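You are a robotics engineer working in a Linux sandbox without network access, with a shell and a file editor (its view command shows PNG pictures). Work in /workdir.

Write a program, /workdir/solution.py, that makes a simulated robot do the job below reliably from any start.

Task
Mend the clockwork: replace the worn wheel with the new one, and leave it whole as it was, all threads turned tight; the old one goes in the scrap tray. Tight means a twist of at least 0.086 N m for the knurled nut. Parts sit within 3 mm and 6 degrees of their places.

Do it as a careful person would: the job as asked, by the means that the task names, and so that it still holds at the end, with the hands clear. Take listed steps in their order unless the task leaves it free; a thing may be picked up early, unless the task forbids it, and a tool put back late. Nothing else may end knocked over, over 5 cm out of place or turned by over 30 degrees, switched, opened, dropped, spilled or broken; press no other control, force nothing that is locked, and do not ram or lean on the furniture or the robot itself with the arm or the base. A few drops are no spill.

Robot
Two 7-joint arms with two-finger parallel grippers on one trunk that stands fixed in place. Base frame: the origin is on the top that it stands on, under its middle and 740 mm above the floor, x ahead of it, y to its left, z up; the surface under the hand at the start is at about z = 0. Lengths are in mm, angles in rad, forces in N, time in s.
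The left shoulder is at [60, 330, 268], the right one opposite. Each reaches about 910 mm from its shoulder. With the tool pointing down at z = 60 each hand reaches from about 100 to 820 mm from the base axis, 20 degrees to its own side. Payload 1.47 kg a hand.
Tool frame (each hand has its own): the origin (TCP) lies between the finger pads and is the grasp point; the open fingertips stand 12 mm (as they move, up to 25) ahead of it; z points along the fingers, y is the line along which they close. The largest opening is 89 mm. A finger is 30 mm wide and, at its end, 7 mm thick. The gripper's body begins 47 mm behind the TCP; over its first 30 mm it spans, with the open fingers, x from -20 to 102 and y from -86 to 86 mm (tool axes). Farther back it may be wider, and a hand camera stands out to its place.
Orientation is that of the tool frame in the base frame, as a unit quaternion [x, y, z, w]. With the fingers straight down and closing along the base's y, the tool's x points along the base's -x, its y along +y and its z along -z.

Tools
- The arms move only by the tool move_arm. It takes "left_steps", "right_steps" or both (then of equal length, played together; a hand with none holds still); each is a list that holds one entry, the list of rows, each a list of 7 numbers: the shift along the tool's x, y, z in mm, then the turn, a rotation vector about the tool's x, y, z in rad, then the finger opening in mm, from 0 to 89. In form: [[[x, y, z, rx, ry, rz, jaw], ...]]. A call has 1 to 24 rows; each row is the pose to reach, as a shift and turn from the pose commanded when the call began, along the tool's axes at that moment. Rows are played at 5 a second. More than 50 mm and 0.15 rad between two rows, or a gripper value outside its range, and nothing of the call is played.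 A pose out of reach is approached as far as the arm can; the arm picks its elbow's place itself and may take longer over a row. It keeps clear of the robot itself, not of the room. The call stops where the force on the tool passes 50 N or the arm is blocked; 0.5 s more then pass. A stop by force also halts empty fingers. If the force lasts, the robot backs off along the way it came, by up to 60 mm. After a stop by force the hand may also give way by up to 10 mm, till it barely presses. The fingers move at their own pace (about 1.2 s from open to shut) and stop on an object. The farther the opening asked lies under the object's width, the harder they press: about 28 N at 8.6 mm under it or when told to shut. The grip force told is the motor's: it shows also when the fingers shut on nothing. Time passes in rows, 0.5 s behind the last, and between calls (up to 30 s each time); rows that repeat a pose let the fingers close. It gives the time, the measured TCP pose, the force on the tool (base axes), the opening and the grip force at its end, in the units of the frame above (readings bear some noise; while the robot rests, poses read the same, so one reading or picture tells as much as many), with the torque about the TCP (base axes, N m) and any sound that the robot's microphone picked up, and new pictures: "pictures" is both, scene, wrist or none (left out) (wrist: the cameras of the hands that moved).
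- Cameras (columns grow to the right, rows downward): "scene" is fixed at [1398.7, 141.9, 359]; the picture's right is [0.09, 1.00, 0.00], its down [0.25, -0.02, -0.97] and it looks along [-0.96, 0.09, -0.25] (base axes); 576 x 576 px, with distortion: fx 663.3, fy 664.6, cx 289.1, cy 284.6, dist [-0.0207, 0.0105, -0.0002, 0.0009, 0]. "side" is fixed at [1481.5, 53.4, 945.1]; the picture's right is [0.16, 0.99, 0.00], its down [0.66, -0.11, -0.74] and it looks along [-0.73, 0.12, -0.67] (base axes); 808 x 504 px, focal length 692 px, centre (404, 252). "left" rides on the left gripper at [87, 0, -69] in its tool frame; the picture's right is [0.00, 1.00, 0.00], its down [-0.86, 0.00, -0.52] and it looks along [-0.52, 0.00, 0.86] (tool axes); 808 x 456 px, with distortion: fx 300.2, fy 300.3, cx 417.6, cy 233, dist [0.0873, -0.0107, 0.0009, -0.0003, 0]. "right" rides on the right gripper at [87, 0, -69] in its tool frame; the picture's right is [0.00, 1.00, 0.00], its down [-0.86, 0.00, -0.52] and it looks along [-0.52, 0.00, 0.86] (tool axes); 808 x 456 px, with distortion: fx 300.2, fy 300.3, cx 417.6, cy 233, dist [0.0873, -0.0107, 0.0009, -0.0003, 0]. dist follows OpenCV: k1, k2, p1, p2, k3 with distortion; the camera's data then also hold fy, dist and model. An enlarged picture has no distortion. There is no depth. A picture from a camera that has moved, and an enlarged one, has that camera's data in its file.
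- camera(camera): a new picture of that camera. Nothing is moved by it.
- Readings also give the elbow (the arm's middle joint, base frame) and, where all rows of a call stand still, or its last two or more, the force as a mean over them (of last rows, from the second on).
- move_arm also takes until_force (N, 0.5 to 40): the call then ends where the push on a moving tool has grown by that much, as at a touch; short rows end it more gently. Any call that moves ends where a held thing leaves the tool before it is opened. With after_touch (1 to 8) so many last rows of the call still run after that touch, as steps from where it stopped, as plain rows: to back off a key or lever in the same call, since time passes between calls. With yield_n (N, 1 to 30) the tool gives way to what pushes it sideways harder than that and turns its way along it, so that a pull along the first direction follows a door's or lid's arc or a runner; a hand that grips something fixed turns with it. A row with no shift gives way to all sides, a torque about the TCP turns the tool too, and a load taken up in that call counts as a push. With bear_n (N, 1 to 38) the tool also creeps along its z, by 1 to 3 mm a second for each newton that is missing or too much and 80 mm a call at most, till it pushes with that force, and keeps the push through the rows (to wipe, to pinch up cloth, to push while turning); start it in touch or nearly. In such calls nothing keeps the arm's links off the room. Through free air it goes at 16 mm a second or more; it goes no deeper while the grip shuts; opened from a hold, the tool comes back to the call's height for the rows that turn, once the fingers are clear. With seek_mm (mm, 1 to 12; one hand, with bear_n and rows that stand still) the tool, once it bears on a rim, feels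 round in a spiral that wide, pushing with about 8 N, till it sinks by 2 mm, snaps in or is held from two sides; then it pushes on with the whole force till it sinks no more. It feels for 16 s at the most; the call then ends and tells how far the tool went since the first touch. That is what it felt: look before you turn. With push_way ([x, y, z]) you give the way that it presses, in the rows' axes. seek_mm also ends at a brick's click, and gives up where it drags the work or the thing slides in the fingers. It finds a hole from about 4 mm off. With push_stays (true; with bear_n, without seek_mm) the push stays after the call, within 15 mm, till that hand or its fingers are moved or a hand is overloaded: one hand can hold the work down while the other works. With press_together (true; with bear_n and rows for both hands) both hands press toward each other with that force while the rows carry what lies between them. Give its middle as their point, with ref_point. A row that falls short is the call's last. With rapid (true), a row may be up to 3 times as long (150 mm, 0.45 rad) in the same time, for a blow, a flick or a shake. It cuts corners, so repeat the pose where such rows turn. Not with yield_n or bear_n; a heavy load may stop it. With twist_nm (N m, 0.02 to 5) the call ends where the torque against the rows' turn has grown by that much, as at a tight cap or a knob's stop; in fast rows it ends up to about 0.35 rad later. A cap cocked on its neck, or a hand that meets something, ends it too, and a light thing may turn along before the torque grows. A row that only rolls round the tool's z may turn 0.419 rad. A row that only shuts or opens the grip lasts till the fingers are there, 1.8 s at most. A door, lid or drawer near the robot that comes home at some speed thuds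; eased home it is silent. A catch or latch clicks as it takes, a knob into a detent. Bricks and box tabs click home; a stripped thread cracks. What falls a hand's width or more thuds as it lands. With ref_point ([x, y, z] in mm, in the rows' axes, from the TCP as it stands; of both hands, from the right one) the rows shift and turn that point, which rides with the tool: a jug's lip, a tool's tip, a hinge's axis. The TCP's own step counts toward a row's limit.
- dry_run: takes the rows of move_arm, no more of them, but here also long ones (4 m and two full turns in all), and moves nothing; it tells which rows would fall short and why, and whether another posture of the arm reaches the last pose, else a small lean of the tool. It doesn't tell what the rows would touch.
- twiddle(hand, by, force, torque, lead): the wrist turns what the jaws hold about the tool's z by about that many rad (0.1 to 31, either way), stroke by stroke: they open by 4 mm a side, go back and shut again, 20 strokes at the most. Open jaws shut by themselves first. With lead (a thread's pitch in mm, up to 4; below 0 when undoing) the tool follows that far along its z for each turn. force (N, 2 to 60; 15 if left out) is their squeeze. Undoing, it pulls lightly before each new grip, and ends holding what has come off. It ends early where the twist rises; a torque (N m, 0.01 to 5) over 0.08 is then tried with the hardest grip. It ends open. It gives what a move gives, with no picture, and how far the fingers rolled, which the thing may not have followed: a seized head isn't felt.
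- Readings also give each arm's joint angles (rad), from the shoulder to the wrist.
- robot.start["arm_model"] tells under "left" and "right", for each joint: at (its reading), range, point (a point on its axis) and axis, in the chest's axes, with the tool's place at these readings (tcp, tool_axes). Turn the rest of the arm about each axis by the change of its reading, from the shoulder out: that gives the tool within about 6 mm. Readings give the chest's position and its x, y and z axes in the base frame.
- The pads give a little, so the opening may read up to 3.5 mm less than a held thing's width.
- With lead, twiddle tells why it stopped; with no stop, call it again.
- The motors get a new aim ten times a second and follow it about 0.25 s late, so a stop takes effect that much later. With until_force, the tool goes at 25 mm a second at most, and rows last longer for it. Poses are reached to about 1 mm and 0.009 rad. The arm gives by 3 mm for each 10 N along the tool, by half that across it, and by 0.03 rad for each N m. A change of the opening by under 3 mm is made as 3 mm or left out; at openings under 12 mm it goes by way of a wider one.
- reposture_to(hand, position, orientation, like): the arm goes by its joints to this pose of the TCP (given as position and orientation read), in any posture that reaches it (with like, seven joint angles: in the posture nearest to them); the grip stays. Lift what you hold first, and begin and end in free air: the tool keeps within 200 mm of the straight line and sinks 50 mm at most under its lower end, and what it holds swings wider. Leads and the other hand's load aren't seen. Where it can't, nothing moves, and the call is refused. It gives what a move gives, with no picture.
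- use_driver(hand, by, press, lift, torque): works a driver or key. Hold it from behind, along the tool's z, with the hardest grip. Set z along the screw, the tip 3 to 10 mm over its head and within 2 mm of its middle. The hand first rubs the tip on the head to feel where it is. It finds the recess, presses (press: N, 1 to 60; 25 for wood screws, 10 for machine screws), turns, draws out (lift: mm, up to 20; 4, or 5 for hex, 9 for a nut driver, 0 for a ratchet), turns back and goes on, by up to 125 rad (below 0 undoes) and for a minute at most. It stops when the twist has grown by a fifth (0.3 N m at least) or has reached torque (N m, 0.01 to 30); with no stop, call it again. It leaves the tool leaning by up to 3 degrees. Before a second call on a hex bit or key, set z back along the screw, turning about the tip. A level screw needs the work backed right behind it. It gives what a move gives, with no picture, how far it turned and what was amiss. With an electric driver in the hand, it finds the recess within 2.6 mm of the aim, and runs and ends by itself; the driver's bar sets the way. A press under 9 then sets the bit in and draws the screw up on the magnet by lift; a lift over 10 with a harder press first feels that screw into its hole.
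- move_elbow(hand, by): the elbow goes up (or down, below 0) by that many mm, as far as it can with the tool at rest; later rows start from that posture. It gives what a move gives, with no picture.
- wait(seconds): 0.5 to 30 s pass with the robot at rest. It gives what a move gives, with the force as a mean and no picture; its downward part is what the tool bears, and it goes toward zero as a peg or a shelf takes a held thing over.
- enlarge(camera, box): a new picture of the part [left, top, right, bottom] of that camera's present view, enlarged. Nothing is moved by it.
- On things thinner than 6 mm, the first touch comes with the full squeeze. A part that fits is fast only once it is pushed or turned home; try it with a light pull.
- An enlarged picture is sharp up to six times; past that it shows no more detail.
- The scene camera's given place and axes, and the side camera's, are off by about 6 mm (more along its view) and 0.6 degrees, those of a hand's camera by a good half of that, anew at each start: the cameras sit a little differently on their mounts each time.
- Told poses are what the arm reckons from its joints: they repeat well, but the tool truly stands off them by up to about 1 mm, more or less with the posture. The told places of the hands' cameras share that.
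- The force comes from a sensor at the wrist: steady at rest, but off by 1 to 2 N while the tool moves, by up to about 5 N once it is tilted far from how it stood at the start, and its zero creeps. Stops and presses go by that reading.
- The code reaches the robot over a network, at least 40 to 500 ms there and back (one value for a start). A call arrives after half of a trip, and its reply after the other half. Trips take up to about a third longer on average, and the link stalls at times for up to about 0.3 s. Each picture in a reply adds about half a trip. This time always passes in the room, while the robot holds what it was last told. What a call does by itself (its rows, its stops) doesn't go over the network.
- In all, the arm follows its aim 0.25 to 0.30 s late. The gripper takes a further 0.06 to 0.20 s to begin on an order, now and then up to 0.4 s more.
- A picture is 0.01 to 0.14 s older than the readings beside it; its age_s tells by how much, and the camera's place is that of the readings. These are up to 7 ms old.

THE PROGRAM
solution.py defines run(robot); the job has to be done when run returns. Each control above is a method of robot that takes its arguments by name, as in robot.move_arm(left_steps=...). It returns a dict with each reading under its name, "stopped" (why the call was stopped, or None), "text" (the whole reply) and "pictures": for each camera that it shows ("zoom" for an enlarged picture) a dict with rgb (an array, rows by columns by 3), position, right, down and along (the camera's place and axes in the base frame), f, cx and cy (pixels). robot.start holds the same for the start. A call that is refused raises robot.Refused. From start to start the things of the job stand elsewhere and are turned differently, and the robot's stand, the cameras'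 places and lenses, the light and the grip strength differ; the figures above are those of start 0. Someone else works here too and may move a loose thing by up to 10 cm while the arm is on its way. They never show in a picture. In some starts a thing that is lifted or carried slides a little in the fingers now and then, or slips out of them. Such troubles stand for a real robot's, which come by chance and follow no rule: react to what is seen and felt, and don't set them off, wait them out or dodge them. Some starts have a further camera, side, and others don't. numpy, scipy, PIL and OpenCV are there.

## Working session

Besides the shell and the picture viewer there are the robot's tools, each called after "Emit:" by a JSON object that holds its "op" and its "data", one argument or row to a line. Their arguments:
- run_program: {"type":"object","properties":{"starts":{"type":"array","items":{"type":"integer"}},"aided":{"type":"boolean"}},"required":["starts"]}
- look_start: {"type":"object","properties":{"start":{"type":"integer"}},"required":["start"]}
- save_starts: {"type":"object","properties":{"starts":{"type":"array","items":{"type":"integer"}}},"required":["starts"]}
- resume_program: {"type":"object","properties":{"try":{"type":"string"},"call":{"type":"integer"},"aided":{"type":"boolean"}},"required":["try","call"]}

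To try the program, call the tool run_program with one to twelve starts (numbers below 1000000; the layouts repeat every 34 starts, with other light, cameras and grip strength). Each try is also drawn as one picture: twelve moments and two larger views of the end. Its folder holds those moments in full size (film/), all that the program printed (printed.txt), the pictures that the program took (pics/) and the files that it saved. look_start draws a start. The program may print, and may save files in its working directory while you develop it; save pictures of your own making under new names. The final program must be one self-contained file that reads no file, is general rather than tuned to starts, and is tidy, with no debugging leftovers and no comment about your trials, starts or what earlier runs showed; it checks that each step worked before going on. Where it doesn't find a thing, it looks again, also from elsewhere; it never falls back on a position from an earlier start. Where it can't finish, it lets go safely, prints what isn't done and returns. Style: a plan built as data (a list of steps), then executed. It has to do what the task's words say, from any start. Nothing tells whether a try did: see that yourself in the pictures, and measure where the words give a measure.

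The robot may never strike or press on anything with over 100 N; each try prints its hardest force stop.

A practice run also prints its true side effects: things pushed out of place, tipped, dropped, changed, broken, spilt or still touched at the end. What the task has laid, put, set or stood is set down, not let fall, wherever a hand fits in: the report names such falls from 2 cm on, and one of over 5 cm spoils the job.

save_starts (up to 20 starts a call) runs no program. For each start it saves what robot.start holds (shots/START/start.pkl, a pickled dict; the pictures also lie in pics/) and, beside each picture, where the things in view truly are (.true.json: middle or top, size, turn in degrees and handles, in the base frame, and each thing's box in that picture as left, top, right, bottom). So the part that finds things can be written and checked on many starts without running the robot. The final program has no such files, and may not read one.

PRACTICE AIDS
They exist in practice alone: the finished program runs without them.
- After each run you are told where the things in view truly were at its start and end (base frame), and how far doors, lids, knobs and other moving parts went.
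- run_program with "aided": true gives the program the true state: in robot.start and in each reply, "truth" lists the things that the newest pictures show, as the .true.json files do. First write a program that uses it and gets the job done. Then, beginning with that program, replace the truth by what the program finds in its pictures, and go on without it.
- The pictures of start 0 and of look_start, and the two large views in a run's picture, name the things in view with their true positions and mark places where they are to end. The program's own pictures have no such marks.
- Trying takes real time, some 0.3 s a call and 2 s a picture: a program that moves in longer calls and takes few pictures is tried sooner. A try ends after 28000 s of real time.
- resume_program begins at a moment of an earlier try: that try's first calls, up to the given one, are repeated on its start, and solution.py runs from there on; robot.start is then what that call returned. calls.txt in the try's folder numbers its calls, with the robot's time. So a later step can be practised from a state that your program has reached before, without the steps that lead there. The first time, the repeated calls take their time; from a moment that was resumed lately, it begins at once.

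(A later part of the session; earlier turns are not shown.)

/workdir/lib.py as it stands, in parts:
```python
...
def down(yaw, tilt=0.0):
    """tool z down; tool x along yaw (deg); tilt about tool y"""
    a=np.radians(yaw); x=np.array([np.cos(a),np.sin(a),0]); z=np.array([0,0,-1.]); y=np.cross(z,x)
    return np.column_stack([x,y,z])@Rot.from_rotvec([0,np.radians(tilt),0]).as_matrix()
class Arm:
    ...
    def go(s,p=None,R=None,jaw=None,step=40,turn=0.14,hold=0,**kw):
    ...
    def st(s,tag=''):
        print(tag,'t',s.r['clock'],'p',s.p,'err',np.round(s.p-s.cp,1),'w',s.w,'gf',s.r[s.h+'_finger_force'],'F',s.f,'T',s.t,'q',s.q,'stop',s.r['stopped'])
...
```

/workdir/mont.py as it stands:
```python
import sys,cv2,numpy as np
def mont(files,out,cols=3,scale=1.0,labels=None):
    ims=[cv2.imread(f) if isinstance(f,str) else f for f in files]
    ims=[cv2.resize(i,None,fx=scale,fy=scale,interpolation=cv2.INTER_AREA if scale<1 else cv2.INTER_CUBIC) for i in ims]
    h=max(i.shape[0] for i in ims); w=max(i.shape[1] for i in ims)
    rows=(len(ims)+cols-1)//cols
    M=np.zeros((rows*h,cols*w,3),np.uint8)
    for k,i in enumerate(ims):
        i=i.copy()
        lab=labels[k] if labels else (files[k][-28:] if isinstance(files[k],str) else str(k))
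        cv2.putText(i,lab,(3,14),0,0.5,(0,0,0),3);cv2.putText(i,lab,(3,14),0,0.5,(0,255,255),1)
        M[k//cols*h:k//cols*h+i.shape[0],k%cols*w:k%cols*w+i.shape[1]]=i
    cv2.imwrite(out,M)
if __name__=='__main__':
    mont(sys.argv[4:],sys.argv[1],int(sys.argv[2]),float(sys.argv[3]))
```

Emit:
{"op": "run_program", "data": {
  "starts": [4],
  "aided": true
}}

```text
start 4: the program ran to its end; ended at 10 s after 15 calls; force stops 0; side effects: none; picture: runs/003_start4/film.png
truly, at the start (base frame, mm): barrel wheel middle [502.0, 212.0, 50.0], turned 45.0 degrees; six spoke wheel middle [527.0, 238.0, 53.0], turned 45.0 degrees; escape wheel middle [572.0, 282.0, 60.0], turned 45.0 degrees; new wheel middle [489.0, 24.0, 33.0], turned -156.0 degrees; movement bridge middle [534.0, 244.0, 85.0], turned 45.0 degrees; knurled nut middle [469.0, 179.0, 98.0], turned 45.0 degrees; knurled nut middle [599.0, 309.0, 98.0], turned 45.0 degrees; worn wheel middle [551.0, 261.0, 57.0], turned 45.0 degrees; scrap tray top [732.0, 258.0, 16.0], turned 45.0 degrees; clock leaflet middle [393.0, 441.0, 133.0], turned 38.0 degrees; clockwork middle [534.0, 244.0, 55.0], turned 45.0 degrees; green project board middle [576.0, 202.0, 16.0], turned 45.0 degrees
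truly, at the end (base frame, mm): barrel wheel middle [502.0, 212.0, 50.0], turned 45.0 degrees; six spoke wheel middle [527.0, 238.0, 53.0], turned 45.0 degrees; escape wheel middle [572.0, 282.0, 60.0], turned 45.0 degrees; new wheel middle [489.0, 24.0, 33.0], turned -156.0 degrees; movement bridge middle [534.0, 244.0, 85.0], turned 45.0 degrees; knurled nut middle [469.0, 179.0, 98.0], turned 45.0 degrees; knurled nut middle [599.0, 309.0, 98.0], turned 45.0 degrees; worn wheel middle [551.0, 261.0, 57.0], turned 45.0 degrees; scrap tray top [732.0, 258.0, 16.0], turned 45.0 degrees; clock leaflet middle [408.0, 457.0, 133.0], turned 37.0 degrees; clockwork middle [534.0, 244.0, 55.0], turned 45.0 degrees; green project board middle [576.0, 202.0, 16.0], turned 45.0 degrees; scrap tray middle [732.0, 258.0, 23.0], turned 45.0 degrees
([0.5772, 0.6266, 0.5236]), 'along': array([ 0.3568,  0.3833, -0.852 ]), 'f': 300.2, 'cx': 417.6, 'cy': 233.0, 'fy': 300.3, 'dist': array([ 0.0873, -0.0107,  0.0009, -0.0003,  0.    ]), 'model': 'radial', 'age_s': 0.022, 'rgb': (456, 808, 3)}
b1 2.56 times; it has an f, cx and cy of its own
{'position': array([459.6, 245.1, 357.7]), 'right': array([-0.7344,  0.6787, -0.0025]), 'down': array([0.5771, 0.6265, 0.5239]), 'along': array([ 0.3572,  0.3833, -0.8518]), 'f': 768.6, 'cx': 398.0, 'cy': 335.3, 'age_s': 0.016, 'rgb': (455, 808, 3)}
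b2 2.57 times; it has an f, cx and cy of its own
{'position': array([459.6, 245.1, 357.7]), 'right': array([-0.7344,  0.6787, -0.0025]), 'down': array([0.5771, 0.6264, 0.5239]), 'along': array([ 0.3572,  0.3833, -0.8518]), 'f': 772.7, 'cx': 751.6, 'cy': 385.9, 'age_s': 0.042, 'rgb': (455, 808, 3)}
 t 8.1 p [518.9 309.  289.2] err [-92.9 142.8 159.2] w 88.9 gf 0.1 F [-0.1 -0.1  0.3] T [ 0.02 -0.01 -0.01] q [-2.377 -1.78   0.592  1.803  1.604  2.557  3.06 ] stop None
c taken
{'position': array([459.6, 245.1, 357.7]), 'right': array([-0.7343,  0.6788, -0.0024]), 'down': array([0.5772, 0.6264, 0.5239]), 'along': array([ 0.3572,  0.3833, -0.8518]), 'f': 300.2, 'cx': 417.6, 'cy': 233.0, 'fy': 300.3, 'dist': array([ 0.0873, -0.0107,  0.0009, -0.0003,  0.    ]), 'model': 'radial', 'age_s': 0.026, 'rgb': (456, 808, 3)}
c1 2.59 times; it has an f, cx and cy of its own
{'position': array([459.6, 245.1, 357.7]), 'right': array([-0.7343,  0.6788, -0.0024]), 'down': array([0.5772, 0.6264, 0.5239]), 'along': array([ 0.3572,  0.3833, -0.8518]), 'f': 777.6, 'cx': 397.9, 'cy': 437.1, 'age_s': 0.032, 'rgb': (455, 808, 3)}
 t 9.8 p [517.7 309.6 289.1] err [-94.1 143.4 159.1] w 88.9 gf 0.2 F [0.1 0.3 0.1] T [-0.04  0.01  0.  ] q [-2.484 -1.609  0.731  1.573  1.59   2.71   3.063] stop None
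d taken
{'position': array([475.5, 263.8, 381. ]), 'right': array([-7.335e-01,  6.797e-01,  4.000e-04]), 'down': array([0.6599, 0.712 , 0.2402]), 'along': array([ 0.1629,  0.1764, -0.9708]), 'f': 300.2, 'cx': 417.6, 'cy': 233.0, 'fy': 300.3, 'dist': array([ 0.0873, -0.0107,  0.0009, -0.0003,  0.    ]), 'model': 'radial', 'age_s': 0.029, 'rgb': (456, 808, 3)}
d1 2.59 times; it has an f, cx and cy of its own
{'position': array([475.5, 263.7, 380.9]), 'right': array([-7.335e-01,  6.797e-01,  5.000e-04]), 'down': array([0.6598, 0.7119, 0.2406]), 'along': array([ 0.163 ,  0.1768, -0.9707]), 'f': 777.6, 'cx': 397.9, 'cy': 437.1, 'age_s': 0.036, 'rgb': (455, 808, 3)}
```

```bash
cd /workdir; ls -R runs/003_start4; cat runs/003_start4/calls.txt | cut -c1-400; grep -v position runs/003_start4/printed.txt | cut -c1-300
```

```text
runs/003_start4:
calls.txt
film
film.png
out.pkl
pics
printed.txt
solution.py

runs/003_start4/film:
00_0s.png
01_0s.png
02_5s.png
03_5s.png
04_5s.png
05_5s.png
06_10s.png
07_10s.png
08_10s.png
09_10s.png
10_10s.png
11_10s.png

runs/003_start4/pics:
000_left.json
000_left.png
000_right.json
000_right.png
000_scene.json
000_scene.png
000_side.json
000_side.png
005_left.json
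005_left.png
008_left.json
008_left.png
009_zoom.json
009_zoom.png
010_zoom.json
010_zoom.png
012_left.json
012_left.png
013_zoom.json
013_zoom.png
015_left.json
015_left.png
016_zoom.json
016_zoom.png
1 0.9 s move_arm
2 2.8 s move_arm
3 3.8 s move_arm
4 4.9 s move_arm
5 5.1 s camera
6 6.4 s move_arm
7 6.5 s camera
8 6.8 s enlarge
9 7.1 s enlarge
10 8.1 s move_arm
11 8.2 s camera
12 8.5 s enlarge
13 9.8 s move_arm
14 10.0 s camera
15 10.2 s enlarge
<class 'list'> [{'name': 'barrel wheel', 'centre': [502.0, 212.0, 50.0], 'size': [57.0, 57.0, 27.0], 'yaw': 45.0, 'tilt': 0, 'foot_top_z': [36.0, 63.0]}, {'name': 'six spoke wheel', 'centre': [527.0, 238.0, 53.0], 'size': [51.0, 51.0, 34.0], 'yaw': 45.0, 'tilt': 0, 'foot_top_z': [36.0, 70.0]}, {'nam
 t 0.9 p [395.3 399.8 359.7] err [-0.4 -0.3 -0.3] w 88.9 gf 0.1 F [0.1 0.1 0.2] T [-0.02  0.01 -0.01] q [-0.86  -0.527  0.476  2.087  0.232  1.532  2.693] stop None
 t 2.8 p [490.8 295.7 362.8] err [0. 0. 0.] w 88.9 gf 0.1 F [-0.2  0.   0.3] T [ 0.   -0.03  0.  ] q [-1.869 -1.141  0.965  1.723  0.984  2.026  3.072] stop stopped in row 6 (left hand): the arm was blocked (upper arm on something outside); the commanded pose is now the measured one
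 t 3.8 p [491.1 295.4 365. ] err [0. 0. 0.] w 88.9 gf 0.0 F [0.2 0.2 0.4] T [-0.03  0.03 -0.01] q [-1.911 -1.189  0.929  1.716  1.033  2.079  3.063] stop stopped in row 2 (left hand): the arm was blocked (upper arm on something outside); the commanded pose is now the measured one
 t 4.9 p [498.7 286.8 349.9] err [-77.7  85.2 149.9] w 88.9 gf 0.0 F [0.  0.2 0.1] T [-0.03 -0.01  0.  ] q [-2.354 -1.627  0.527  1.684  1.491  2.604  3.054] stop None
a taken
 t 6.4 p [518.9 309.1 288.8] err [-36.3  86.3 148.8] w 88.9 gf 0.2 F [-0.1  0.2  0.1] T [-0.03 -0.01  0.  ] q [-2.377 -1.782  0.593  1.803  1.604  2.557  3.06 ] stop None
b taken
b1 2.56 times; it has an f, cx and cy of its own
b2 2.57 times; it has an f, cx and cy of its own
 t 8.1 p [518.9 309.  289.2] err [-92.9 142.8 159.2] w 88.9 gf 0.1 F [-0.1 -0.1  0.3] T [ 0.02 -0.01 -0.01] q [-2.377 -1.78   0.592  1.803  1.604  2.557  3.06 ] stop None
c taken
c1 2.59 times; it has an f, cx and cy of its own
 t 9.8 p [517.7 309.6 289.1] err [-94.1 143.4 159.1] w 88.9 gf 0.2 F [0.1 0.3 0.1] T [-0.04  0.01  0.  ] q [-2.484 -1.609  0.731  1.573  1.59   2.71   3.063] stop None
d taken
d1 2.59 times; it has an f, cx and cy of its own
```

View /workdir/runs/003_start4/film.png

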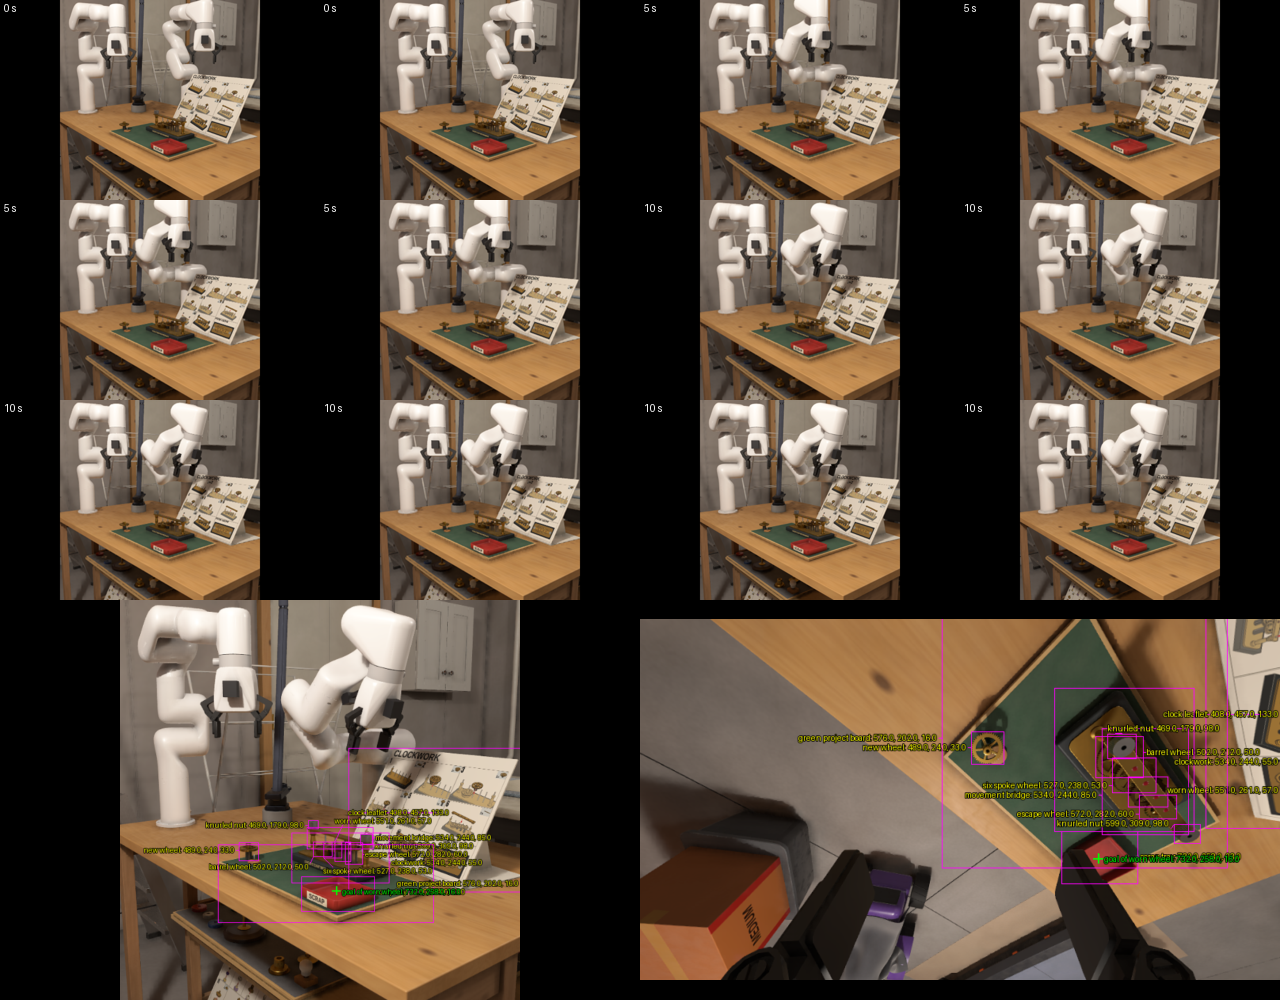

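```bash
cd /workdir; cat > ex1.py <<'E'
def proj(p,P):
    d=np.asarray(P,float)-p['position']; z=d@p['along']
    return np.array([p['cx']+p['f']*(d@p['right'])/z,p['cy']+p['f']*(d@p['down'])/z])
def run(robot):
    A=Arm(robot)
    c=np.array([534,244,0.]); u=np.array([.7071,.7071,0]); v=np.array([-.7071,.7071,0])
    A.go([*A.p[:2],360]); A.st()
    out={}
    def shot(n,P=None,half=80):
        r=robot.camera(camera='left'); p=r['pictures']['left']
        if P is not None:
            x,y=proj(p,P)
            r=robot.enlarge(camera='left',box=[int(x-half),int(y-half*.564),int(x+half),int(y+half*.564)]); p=r['pictures']['zoom']
        out[n]=p
    A.go(c-60*v+[0,0,360],down(120)); A.st()
    A.go(c-60*v+[0,0,300],down(45)); A.st()
    shot('top45')
    A.go(c-60*v+[0,0,200],down(-45)); A.st()
    shot('a')
    A.go(c+0*v+[0,0,150],down(-45)); A.st()
    shot('b'); shot('b1',c+[0,0,70],120); shot('b2',c+[0,0,98]-92*u,70)
    A.go(c-70*v+[0,0,110],down(-45,25)); A.st()
    shot('c'); shot('c1',c+[0,0,60],120);
    A.go(c-70*v+[0,0,110],down(-45,-25)); A.st()
    shot('d'); shot('d1',c+[0,0,60],120); shot('d2',c+[0,0,60]+40*u,70); shot('d3',c+[0,0,90]-92*u,70)
    A.go(c-70*v+[0,0,200],down(-45,-35)); A.st()
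    shot('e')
    pickle.dump(out,open('out.pkl','wb'))
E
cat lib.py ex1.py > solution.py
```

```text
(no output)
```

Emit:
{"op": "run_program", "data": {
  "starts": [4],
  "aided": true
}}

```text
start 4: the program crashed; ended at 16 s after 16 calls; force stops 0; side effects: none; picture: runs/004_start4/film.png
truly, at the start (base frame, mm): barrel wheel middle [502.0, 212.0, 50.0], turned 45.0 degrees; six spoke wheel middle [527.0, 238.0, 53.0], turned 45.0 degrees; escape wheel middle [572.0, 282.0, 60.0], turned 45.0 degrees; new wheel middle [489.0, 24.0, 33.0], turned -156.0 degrees; movement bridge middle [534.0, 244.0, 85.0], turned 45.0 degrees; knurled nut middle [469.0, 179.0, 98.0], turned 45.0 degrees; knurled nut middle [599.0, 309.0, 98.0], turned 45.0 degrees; worn wheel middle [551.0, 261.0, 57.0], turned 45.0 degrees; scrap tray top [732.0, 258.0, 16.0], turned 45.0 degrees; clock leaflet middle [393.0, 441.0, 133.0], turned 38.0 degrees; clockwork middle [534.0, 244.0, 55.0], turned 45.0 degrees; green project board middle [576.0, 202.0, 16.0], turned 45.0 degrees
truly, at the end (base frame, mm): barrel wheel middle [502.0, 212.0, 50.0], turned 45.0 degrees; six spoke wheel middle [527.0, 238.0, 53.0], turned 45.0 degrees; escape wheel middle [572.0, 282.0, 60.0], turned 45.0 degrees; new wheel middle [489.0, 24.0, 33.0], turned -156.0 degrees; movement bridge middle [534.0, 244.0, 85.0], turned 45.0 degrees; knurled nut middle [469.0, 179.0, 98.0], turned 45.0 degrees; knurled nut middle [599.0, 309.0, 98.0], turned 45.0 degrees; worn wheel middle [551.0, 261.0, 57.0], turned 45.0 degrees; scrap tray top [732.0, 258.0, 16.0], turned 45.0 degrees; green project board middle [576.0, 202.0, 16.0], turned 45.0 degrees; clockwork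 middle [534.0, 244.0, 55.0], turned 45.0 degrees; scrap tray middle [732.0, 258.0, 23.0], turned 45.0 degrees; clock leaflet middle [393.0, 441.0, 133.0], turned 38.0 degrees; small globe bulb middle [457.0, 158.0, -286.0], turned 45.0 degrees; amber lamp shade middle [371.0, 248.0, -279.0], turned 45.0 degrees
 t 0.9 p [395.3 399.8 359.7] err [-0.4 -0.3 -0.3] w 88.9 gf 0.1 F [0.1 0.1 0.2] T [-0.02  0.01 -0.01] q [-0.86  -0.527  0.476  2.087  0.232  1.532  2.693] stop None
 t 4.0 p [575.4 202.4 360.5] err [-1.   0.8  0.5] w 88.9 gf 0.1 F [-0.1  0.   0.1] T [ 0.   -0.01 -0.01] q [-0.48   0.288  0.887  1.408 -0.22   1.55   2.491] stop None
 t 7.5 p [576.5 201.3 300.5] err [ 0.1 -0.3  0.5] w 88.9 gf 0.0 F [-0.2  0.3  0.4] T [-0.05 -0.02  0.  ] q [-0.677  0.354  1.112  1.593 -0.321  1.398  1.251] stop None
 t 10.9 p [576.5 201.2 199.9] err [ 0.1 -0.4 -0.1] w 88.9 gf 0.1 F [0.  0.2 0.3] T [-0.04  0.01  0.  ] q [-0.831  0.634  1.333  1.798 -0.651  1.248 -0.103] stop None
 t 12.4 p [533.3 242.8 149.6] err [-0.7 -1.2 -0.4] w 88.9 gf 0.1 F [-0.1  0.2  0.2] T [-0.03 -0.03  0.  ] q [-1.091  0.597  1.426  2.08  -0.686  1.075 -0.112] stop None
 t 15.2 p [583.8 194.7 110.3] err [0.3 0.2 0.3] w 88.9 gf 0.1 F [0.4 0.2 0.2] T [ 0.    0.06 -0.02] q [-1.049e+00  7.280e-01  1.248e+00  2.210e+00 -9.270e-01  4.710e-01
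 -2.000e-03] stop None
Traceback (most recent call last):
  File "solution.py", line 55, in run
    shot('c'); shot('c1',c+[0,0,60],120);
               ~~~~^^^^^^^^^^^^^^^^^^^^^
  File "solution.py", line 45, in shot
    r=robot.enlarge(camera='left',box=[int(x-half),int(y-half*.564),int(x+half),int(y+half*.564)]); p=r['pictures']['zoom']
Refused: 491 is not a number from 0 to 456
```

```bash
cd /workdir; ls runs/004_start4/pics/*.png; python3 mont.py v/a.png 2 1 $(ls runs/004_start4/pics/*.png | tail -n +5)
```

```text
runs/004_start4/pics/000_left.png
runs/004_start4/pics/000_right.png
runs/004_start4/pics/000_scene.png
runs/004_start4/pics/000_side.png
runs/004_start4/pics/005_left.png
runs/004_start4/pics/007_left.png
runs/004_start4/pics/009_left.png
runs/004_start4/pics/011_left.png
runs/004_start4/pics/012_zoom.png
runs/004_start4/pics/013_left.png
runs/004_start4/pics/014_zoom.png
runs/004_start4/pics/016_left.png
runs/004_start4/pics/017_left.png
```

View /workdir/v/a.png

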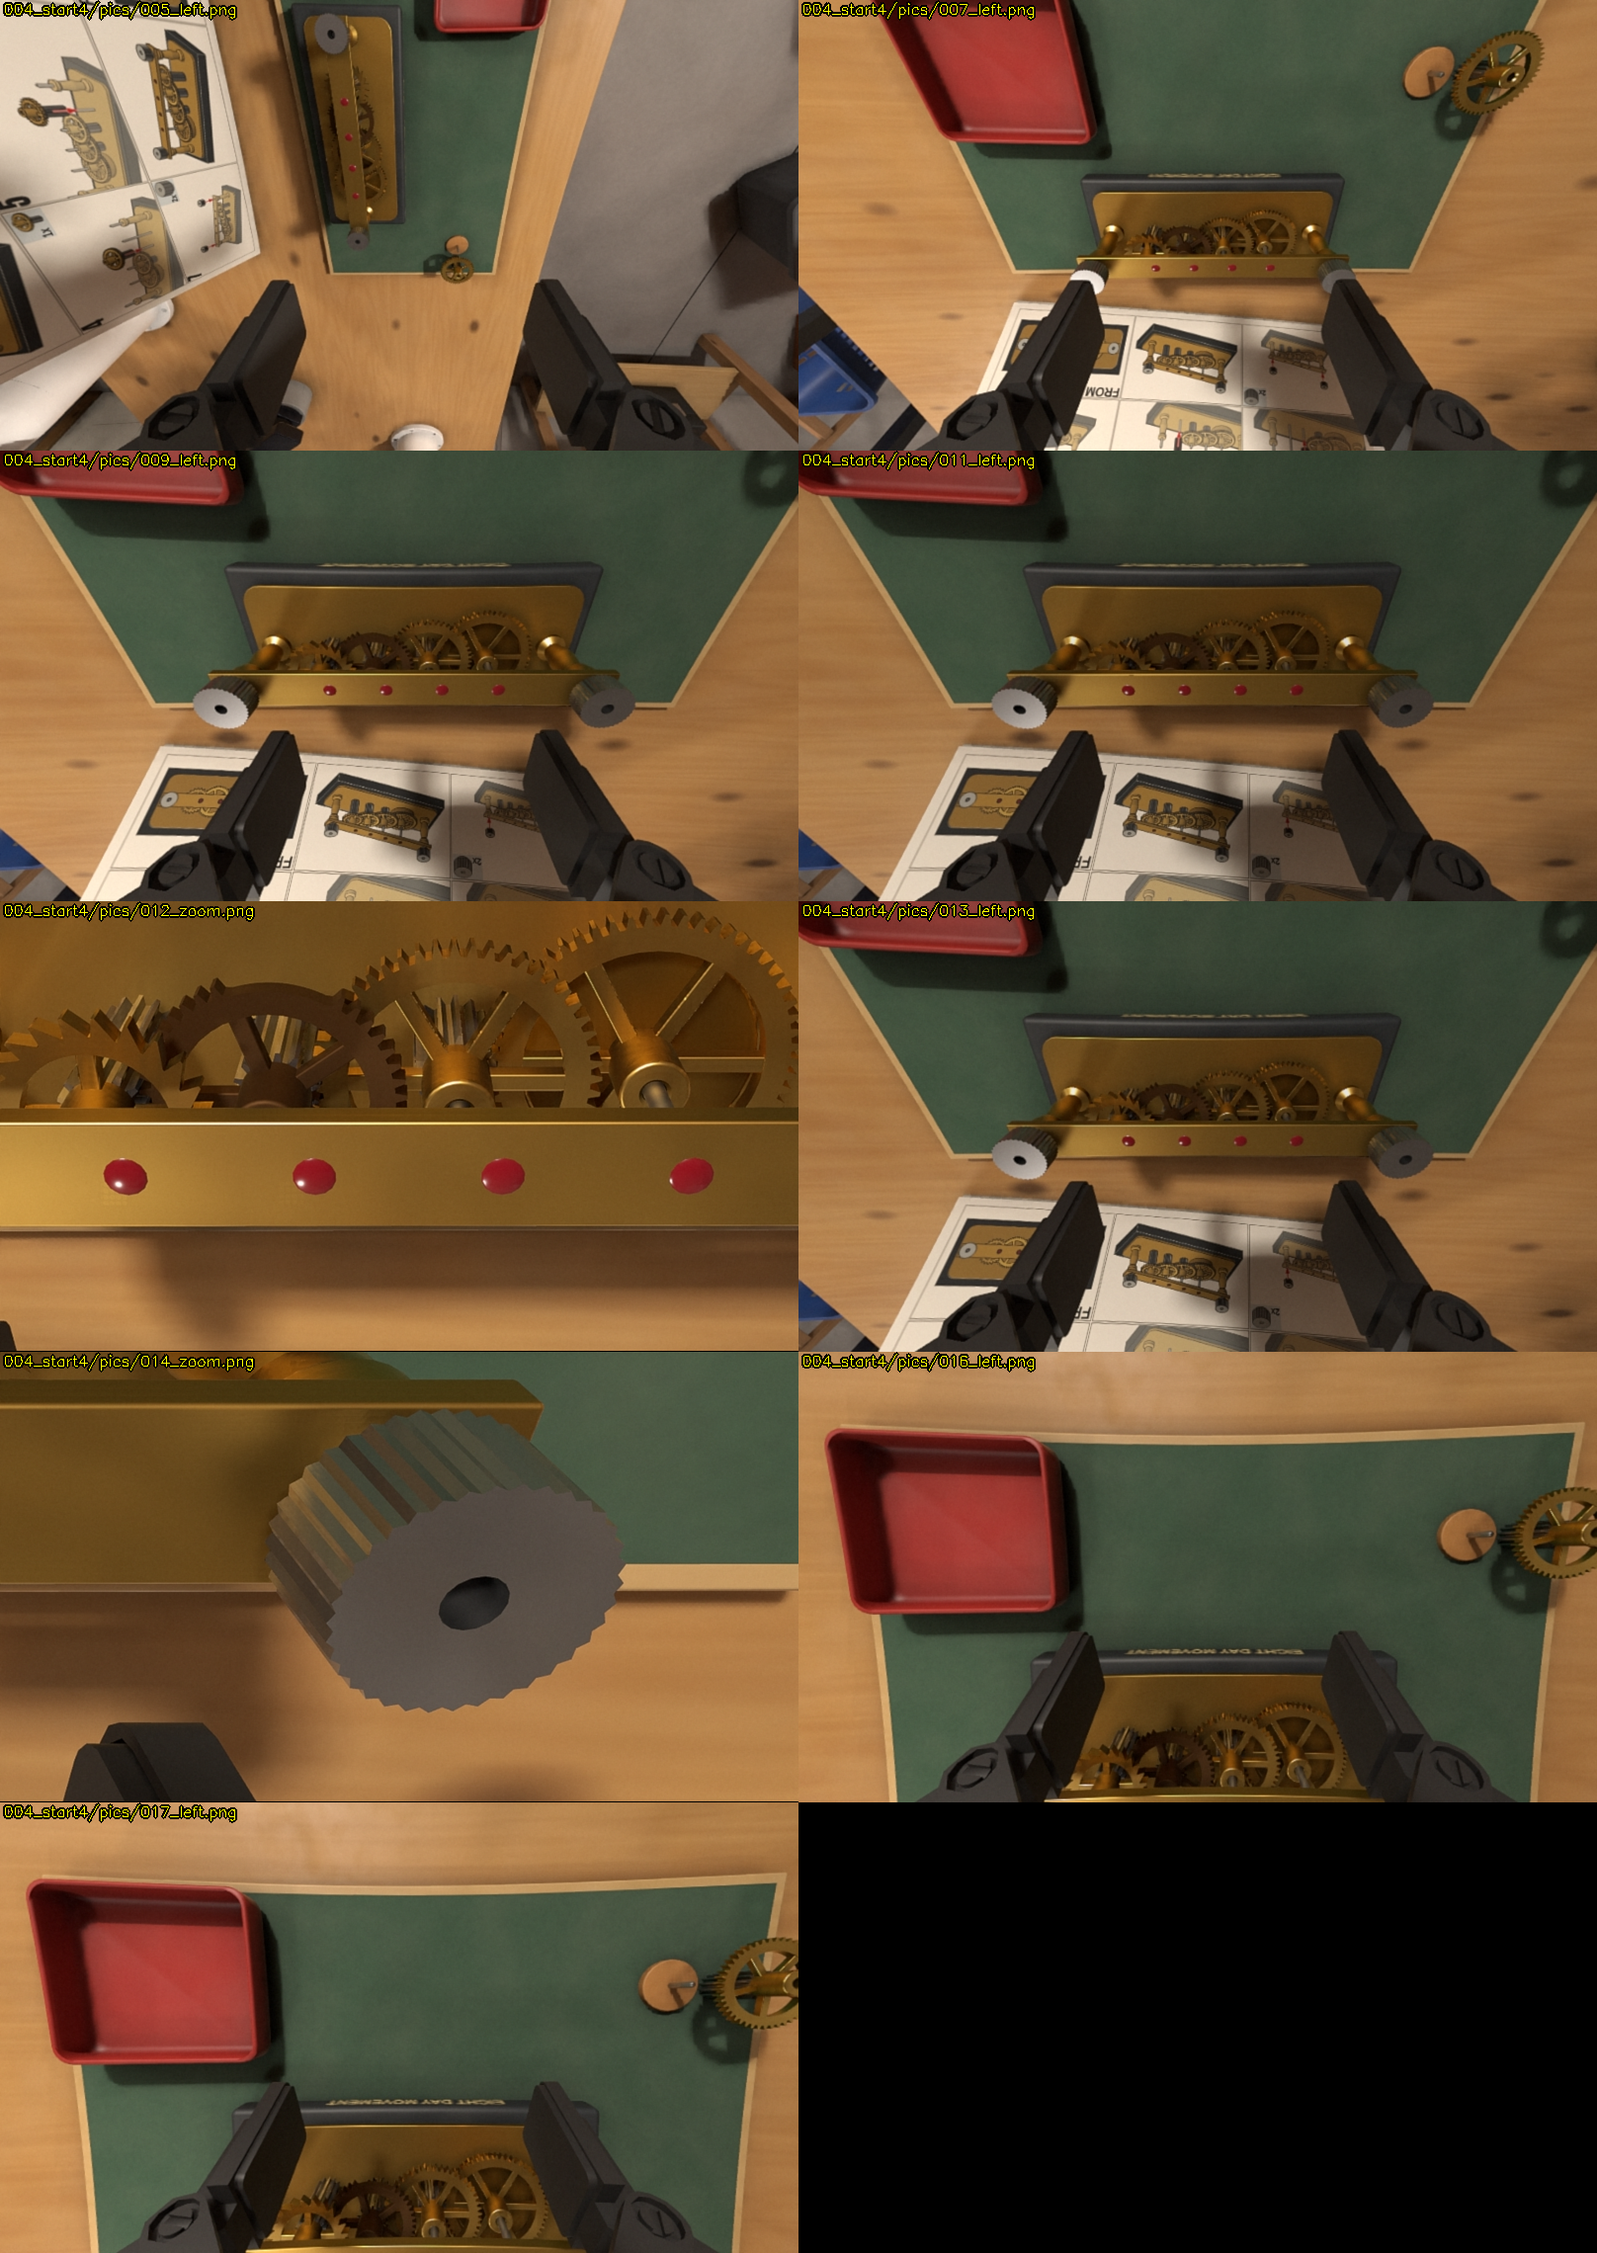

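```bash
cd /workdir; cat >> lib.py <<'E'
def proj(p,P):
    d=np.asarray(P,float)-p['position']; z=d@p['along']
    return np.array([p['cx']+p['f']*(d@p['right'])/z,p['cy']+p['f']*(d@p['down'])/z])
OUT={}
def shot(robot,n,P=None,half=80,cam='left'):
    r=robot.camera(camera=cam); p=r['pictures'][cam]
    if P is not None:
        x,y=proj(p,P); H,W=p['rgb'].shape[:2]; hy=half*H/W
        x=np.clip(x,half,W-half); y=np.clip(y,hy,H-hy)
        r=robot.enlarge(camera=cam,box=[float(x-half),float(y-hy),float(x+half),float(y+hy)]); p=r['pictures']['zoom']
    OUT[n]=p
    cv2.imwrite('s_'+n+'.png',p['rgb'][...,::-1])
    pickle.dump(OUT,open('out.pkl','wb'))
    return p
E
cat > ex1.py <<'E'
def run(robot):
    A=Arm(robot)
    c=np.array([534,244,0.]); u=np.array([.7071,.7071,0]); v=np.array([-.7071,.7071,0])
    A.go([*A.p[:2],360]); A.st()
    A.go(c-60*v+[0,0,360],down(120)); A.st()
    A.go(c-60*v+[0,0,300],down(45)); A.st()
    A.go(c-60*v+[0,0,200],down(-45)); A.st()
    A.go(c-60*v+[0,0,130],down(-45,-30)); A.st()
    A.go(c-60*v+[0,0,110],down(-45,-45)); A.st()
    shot(robot,'d'); shot(robot,'d1',c+[0,0,60],140); shot(robot,'d2',c+[0,0,60]+40*u,68); shot(robot,'d3',c+[0,0,80]-92*u,68); shot(robot,'d4',c+[0,0,60]-25*u,68)
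    A.go(c-60*v+[0,0,200],down(-45,-45)); A.st()
    shot(robot,'e'); shot(robot,'e1',[393,441,100],200)
    w=np.array([489,24,33.])
    A.go(w+[0,0,150],down(-45,-30)); A.st()
    A.go(w+[0,0,60],down(-45,-30)); A.st()
    shot(robot,'w'); shot(robot,'w1',w,90); shot(robot,'w2',w+30*u,90)
    A.go(w+[0,0,150],down(-45,0)); A.st()
    shot(robot,'w3',w,70)
    shot(robot,'sc',c+[0,0,60],70,'scene')
    shot(robot,'sc2',w,48,'scene')
    shot(robot,'sc3',[393,441,130],130,'scene')
E
cat lib.py ex1.py > solution.py
```

```text
(no output)
```

Emit:
{"op": "run_program", "data": {
  "starts": [4],
  "aided": true
}}

```text
start 4: the program ran to its end; ended at 25 s after 35 calls; force stops 0; side effects: movement leaflet is still touched; picture: runs/005_start4/film.png
truly, at the start (base frame, mm): barrel wheel middle [502.0, 212.0, 50.0], turned 45.0 degrees; six spoke wheel middle [527.0, 238.0, 53.0], turned 45.0 degrees; escape wheel middle [572.0, 282.0, 60.0], turned 45.0 degrees; new wheel middle [489.0, 24.0, 33.0], turned -156.0 degrees; movement bridge middle [534.0, 244.0, 85.0], turned 45.0 degrees; knurled nut middle [469.0, 179.0, 98.0], turned 45.0 degrees; knurled nut middle [599.0, 309.0, 98.0], turned 45.0 degrees; worn wheel middle [551.0, 261.0, 57.0], turned 45.0 degrees; scrap tray top [732.0, 258.0, 16.0], turned 45.0 degrees; clock leaflet middle [393.0, 441.0, 133.0], turned 38.0 degrees; clockwork middle [534.0, 244.0, 55.0], turned 45.0 degrees; green project board middle [576.0, 202.0, 16.0], turned 45.0 degrees
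truly, at the end (base frame, mm): barrel wheel middle [502.0, 212.0, 50.0], turned 45.0 degrees; six spoke wheel middle [527.0, 238.0, 53.0], turned 45.0 degrees; escape wheel middle [572.0, 282.0, 60.0], turned 45.0 degrees; new wheel middle [489.0, 24.0, 33.0], turned -156.0 degrees; movement bridge middle [534.0, 244.0, 85.0], turned 45.0 degrees; knurled nut middle [469.0, 179.0, 98.0], turned 45.0 degrees; knurled nut middle [599.0, 309.0, 98.0], turned 45.0 degrees; worn wheel middle [551.0, 261.0, 57.0], turned 45.0 degrees; scrap tray top [732.0, 258.0, 16.0], turned 45.0 degrees; green project board middle [576.0, 202.0, 16.0], turned 45.0 degrees; clockwork middle [534.0, 244.0, 55.0], turned 45.0 degrees; scrap tray middle [732.0, 258.0, 23.0], turned 45.0 degrees; clock leaflet middle [393.0, 444.0, 133.0], turned 38.0 degrees
 t 0.9 p [395.6 400.  359.9] err [-0.1 -0.1 -0.1] w 88.9 gf 0.1 F [-0.1  0.3  0.5] T [-0.05 -0.02 -0.01] q [-0.86  -0.527  0.476  2.087  0.232  1.532  2.693] stop None
 t 3.2 p [576.  200.8 359.6] err [-0.4 -0.8 -0.4] w 88.9 gf 0.1 F [-0.4 -0.3  0.3] T [ 0.03 -0.05 -0.01] q [-0.48   0.288  0.888  1.414 -0.223  1.541  2.485] stop None
 t 5.9 p [575.9 201.1 300. ] err [-0.5 -0.5  0. ] w 88.9 gf 0.0 F [-0.3  0.3  0.2] T [-0.04 -0.03 -0.01] q [-0.688  0.356  1.124  1.597 -0.325  1.398  1.257] stop None
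 t 9.0 p [576.4 201.8 199.6] err [-0.   0.2 -0.4] w 88.9 gf 0.0 F [0.1 0.2 0.2] T [-0.03  0.02  0.  ] q [-0.827  0.632  1.328  1.796 -0.649  1.251 -0.101] stop None
 t 10.5 p [576.3 201.5 130.9] err [-0.1 -0.1  0.9] w 88.9 gf 0.0 F [-0.1  0.2  0.6] T [-0.03 -0.04 -0.03] q [-0.208  0.922  0.922  1.26  -0.761  1.813 -0.08 ] stop None
 t 11.8 p [575.9 201.1 109.9] err [-0.5 -0.5 -0.1] w 88.9 gf 0.0 F [-0.2  0.   0.7] T [-0.05 -0.08 -0.03] q [ 0.101  1.166  0.749  0.791 -0.834  2.142 -0.199] stop None
 t 15.5 p [576.  201.2 200.6] err [-0.4 -0.4  0.6] w 88.9 gf 0.2 F [-0.5  0.3  0.4] T [-0.07 -0.07 -0.02] q [ 0.288  1.196  0.648  0.37  -0.881  2.386 -0.41 ] stop None
 t 17.8 p [514.   76.6 187.9] err [25.  52.6  4.9] w 88.9 gf 0.1 F [-0.7 -0.2 -0.4] T [ 0.04 -0.05 -0.05] q [ 0.103  0.972  0.974  1.007 -0.696  2.08   0.108] stop None
 t 19.2 p [510.2  82.2  97.9] err [21.2 58.2  4.9] w 88.9 gf 0.0 F [0.  0.  0.1] T [-0.03 -0.02 -0.02] q [ 0.003  1.068  1.012  1.203 -0.771  1.901  0.182] stop None
 t 22.5 p [514.8  76.7 188.4] err [25.8 52.7  5.4] w 88.9 gf 0.1 F [0.  0.5 0.4] T [-0.08  0.01  0.  ] q [-0.574  1.033  1.606  1.74  -1.009  1.585  0.37 ] stop None
```

```bash
cd /workdir/runs/005_start4; python3 ../../mont.py ../../v/a.png 2 1 s_d.png s_d1.png s_d2.png s_d3.png s_d4.png s_e.png s_w1.png s_w2.png;  python3 ../../mont.py ../../v/b.png 2 1.3 s_sc.png s_sc2.png s_sc3.png film/11*.png
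```

```text
(no output)
```

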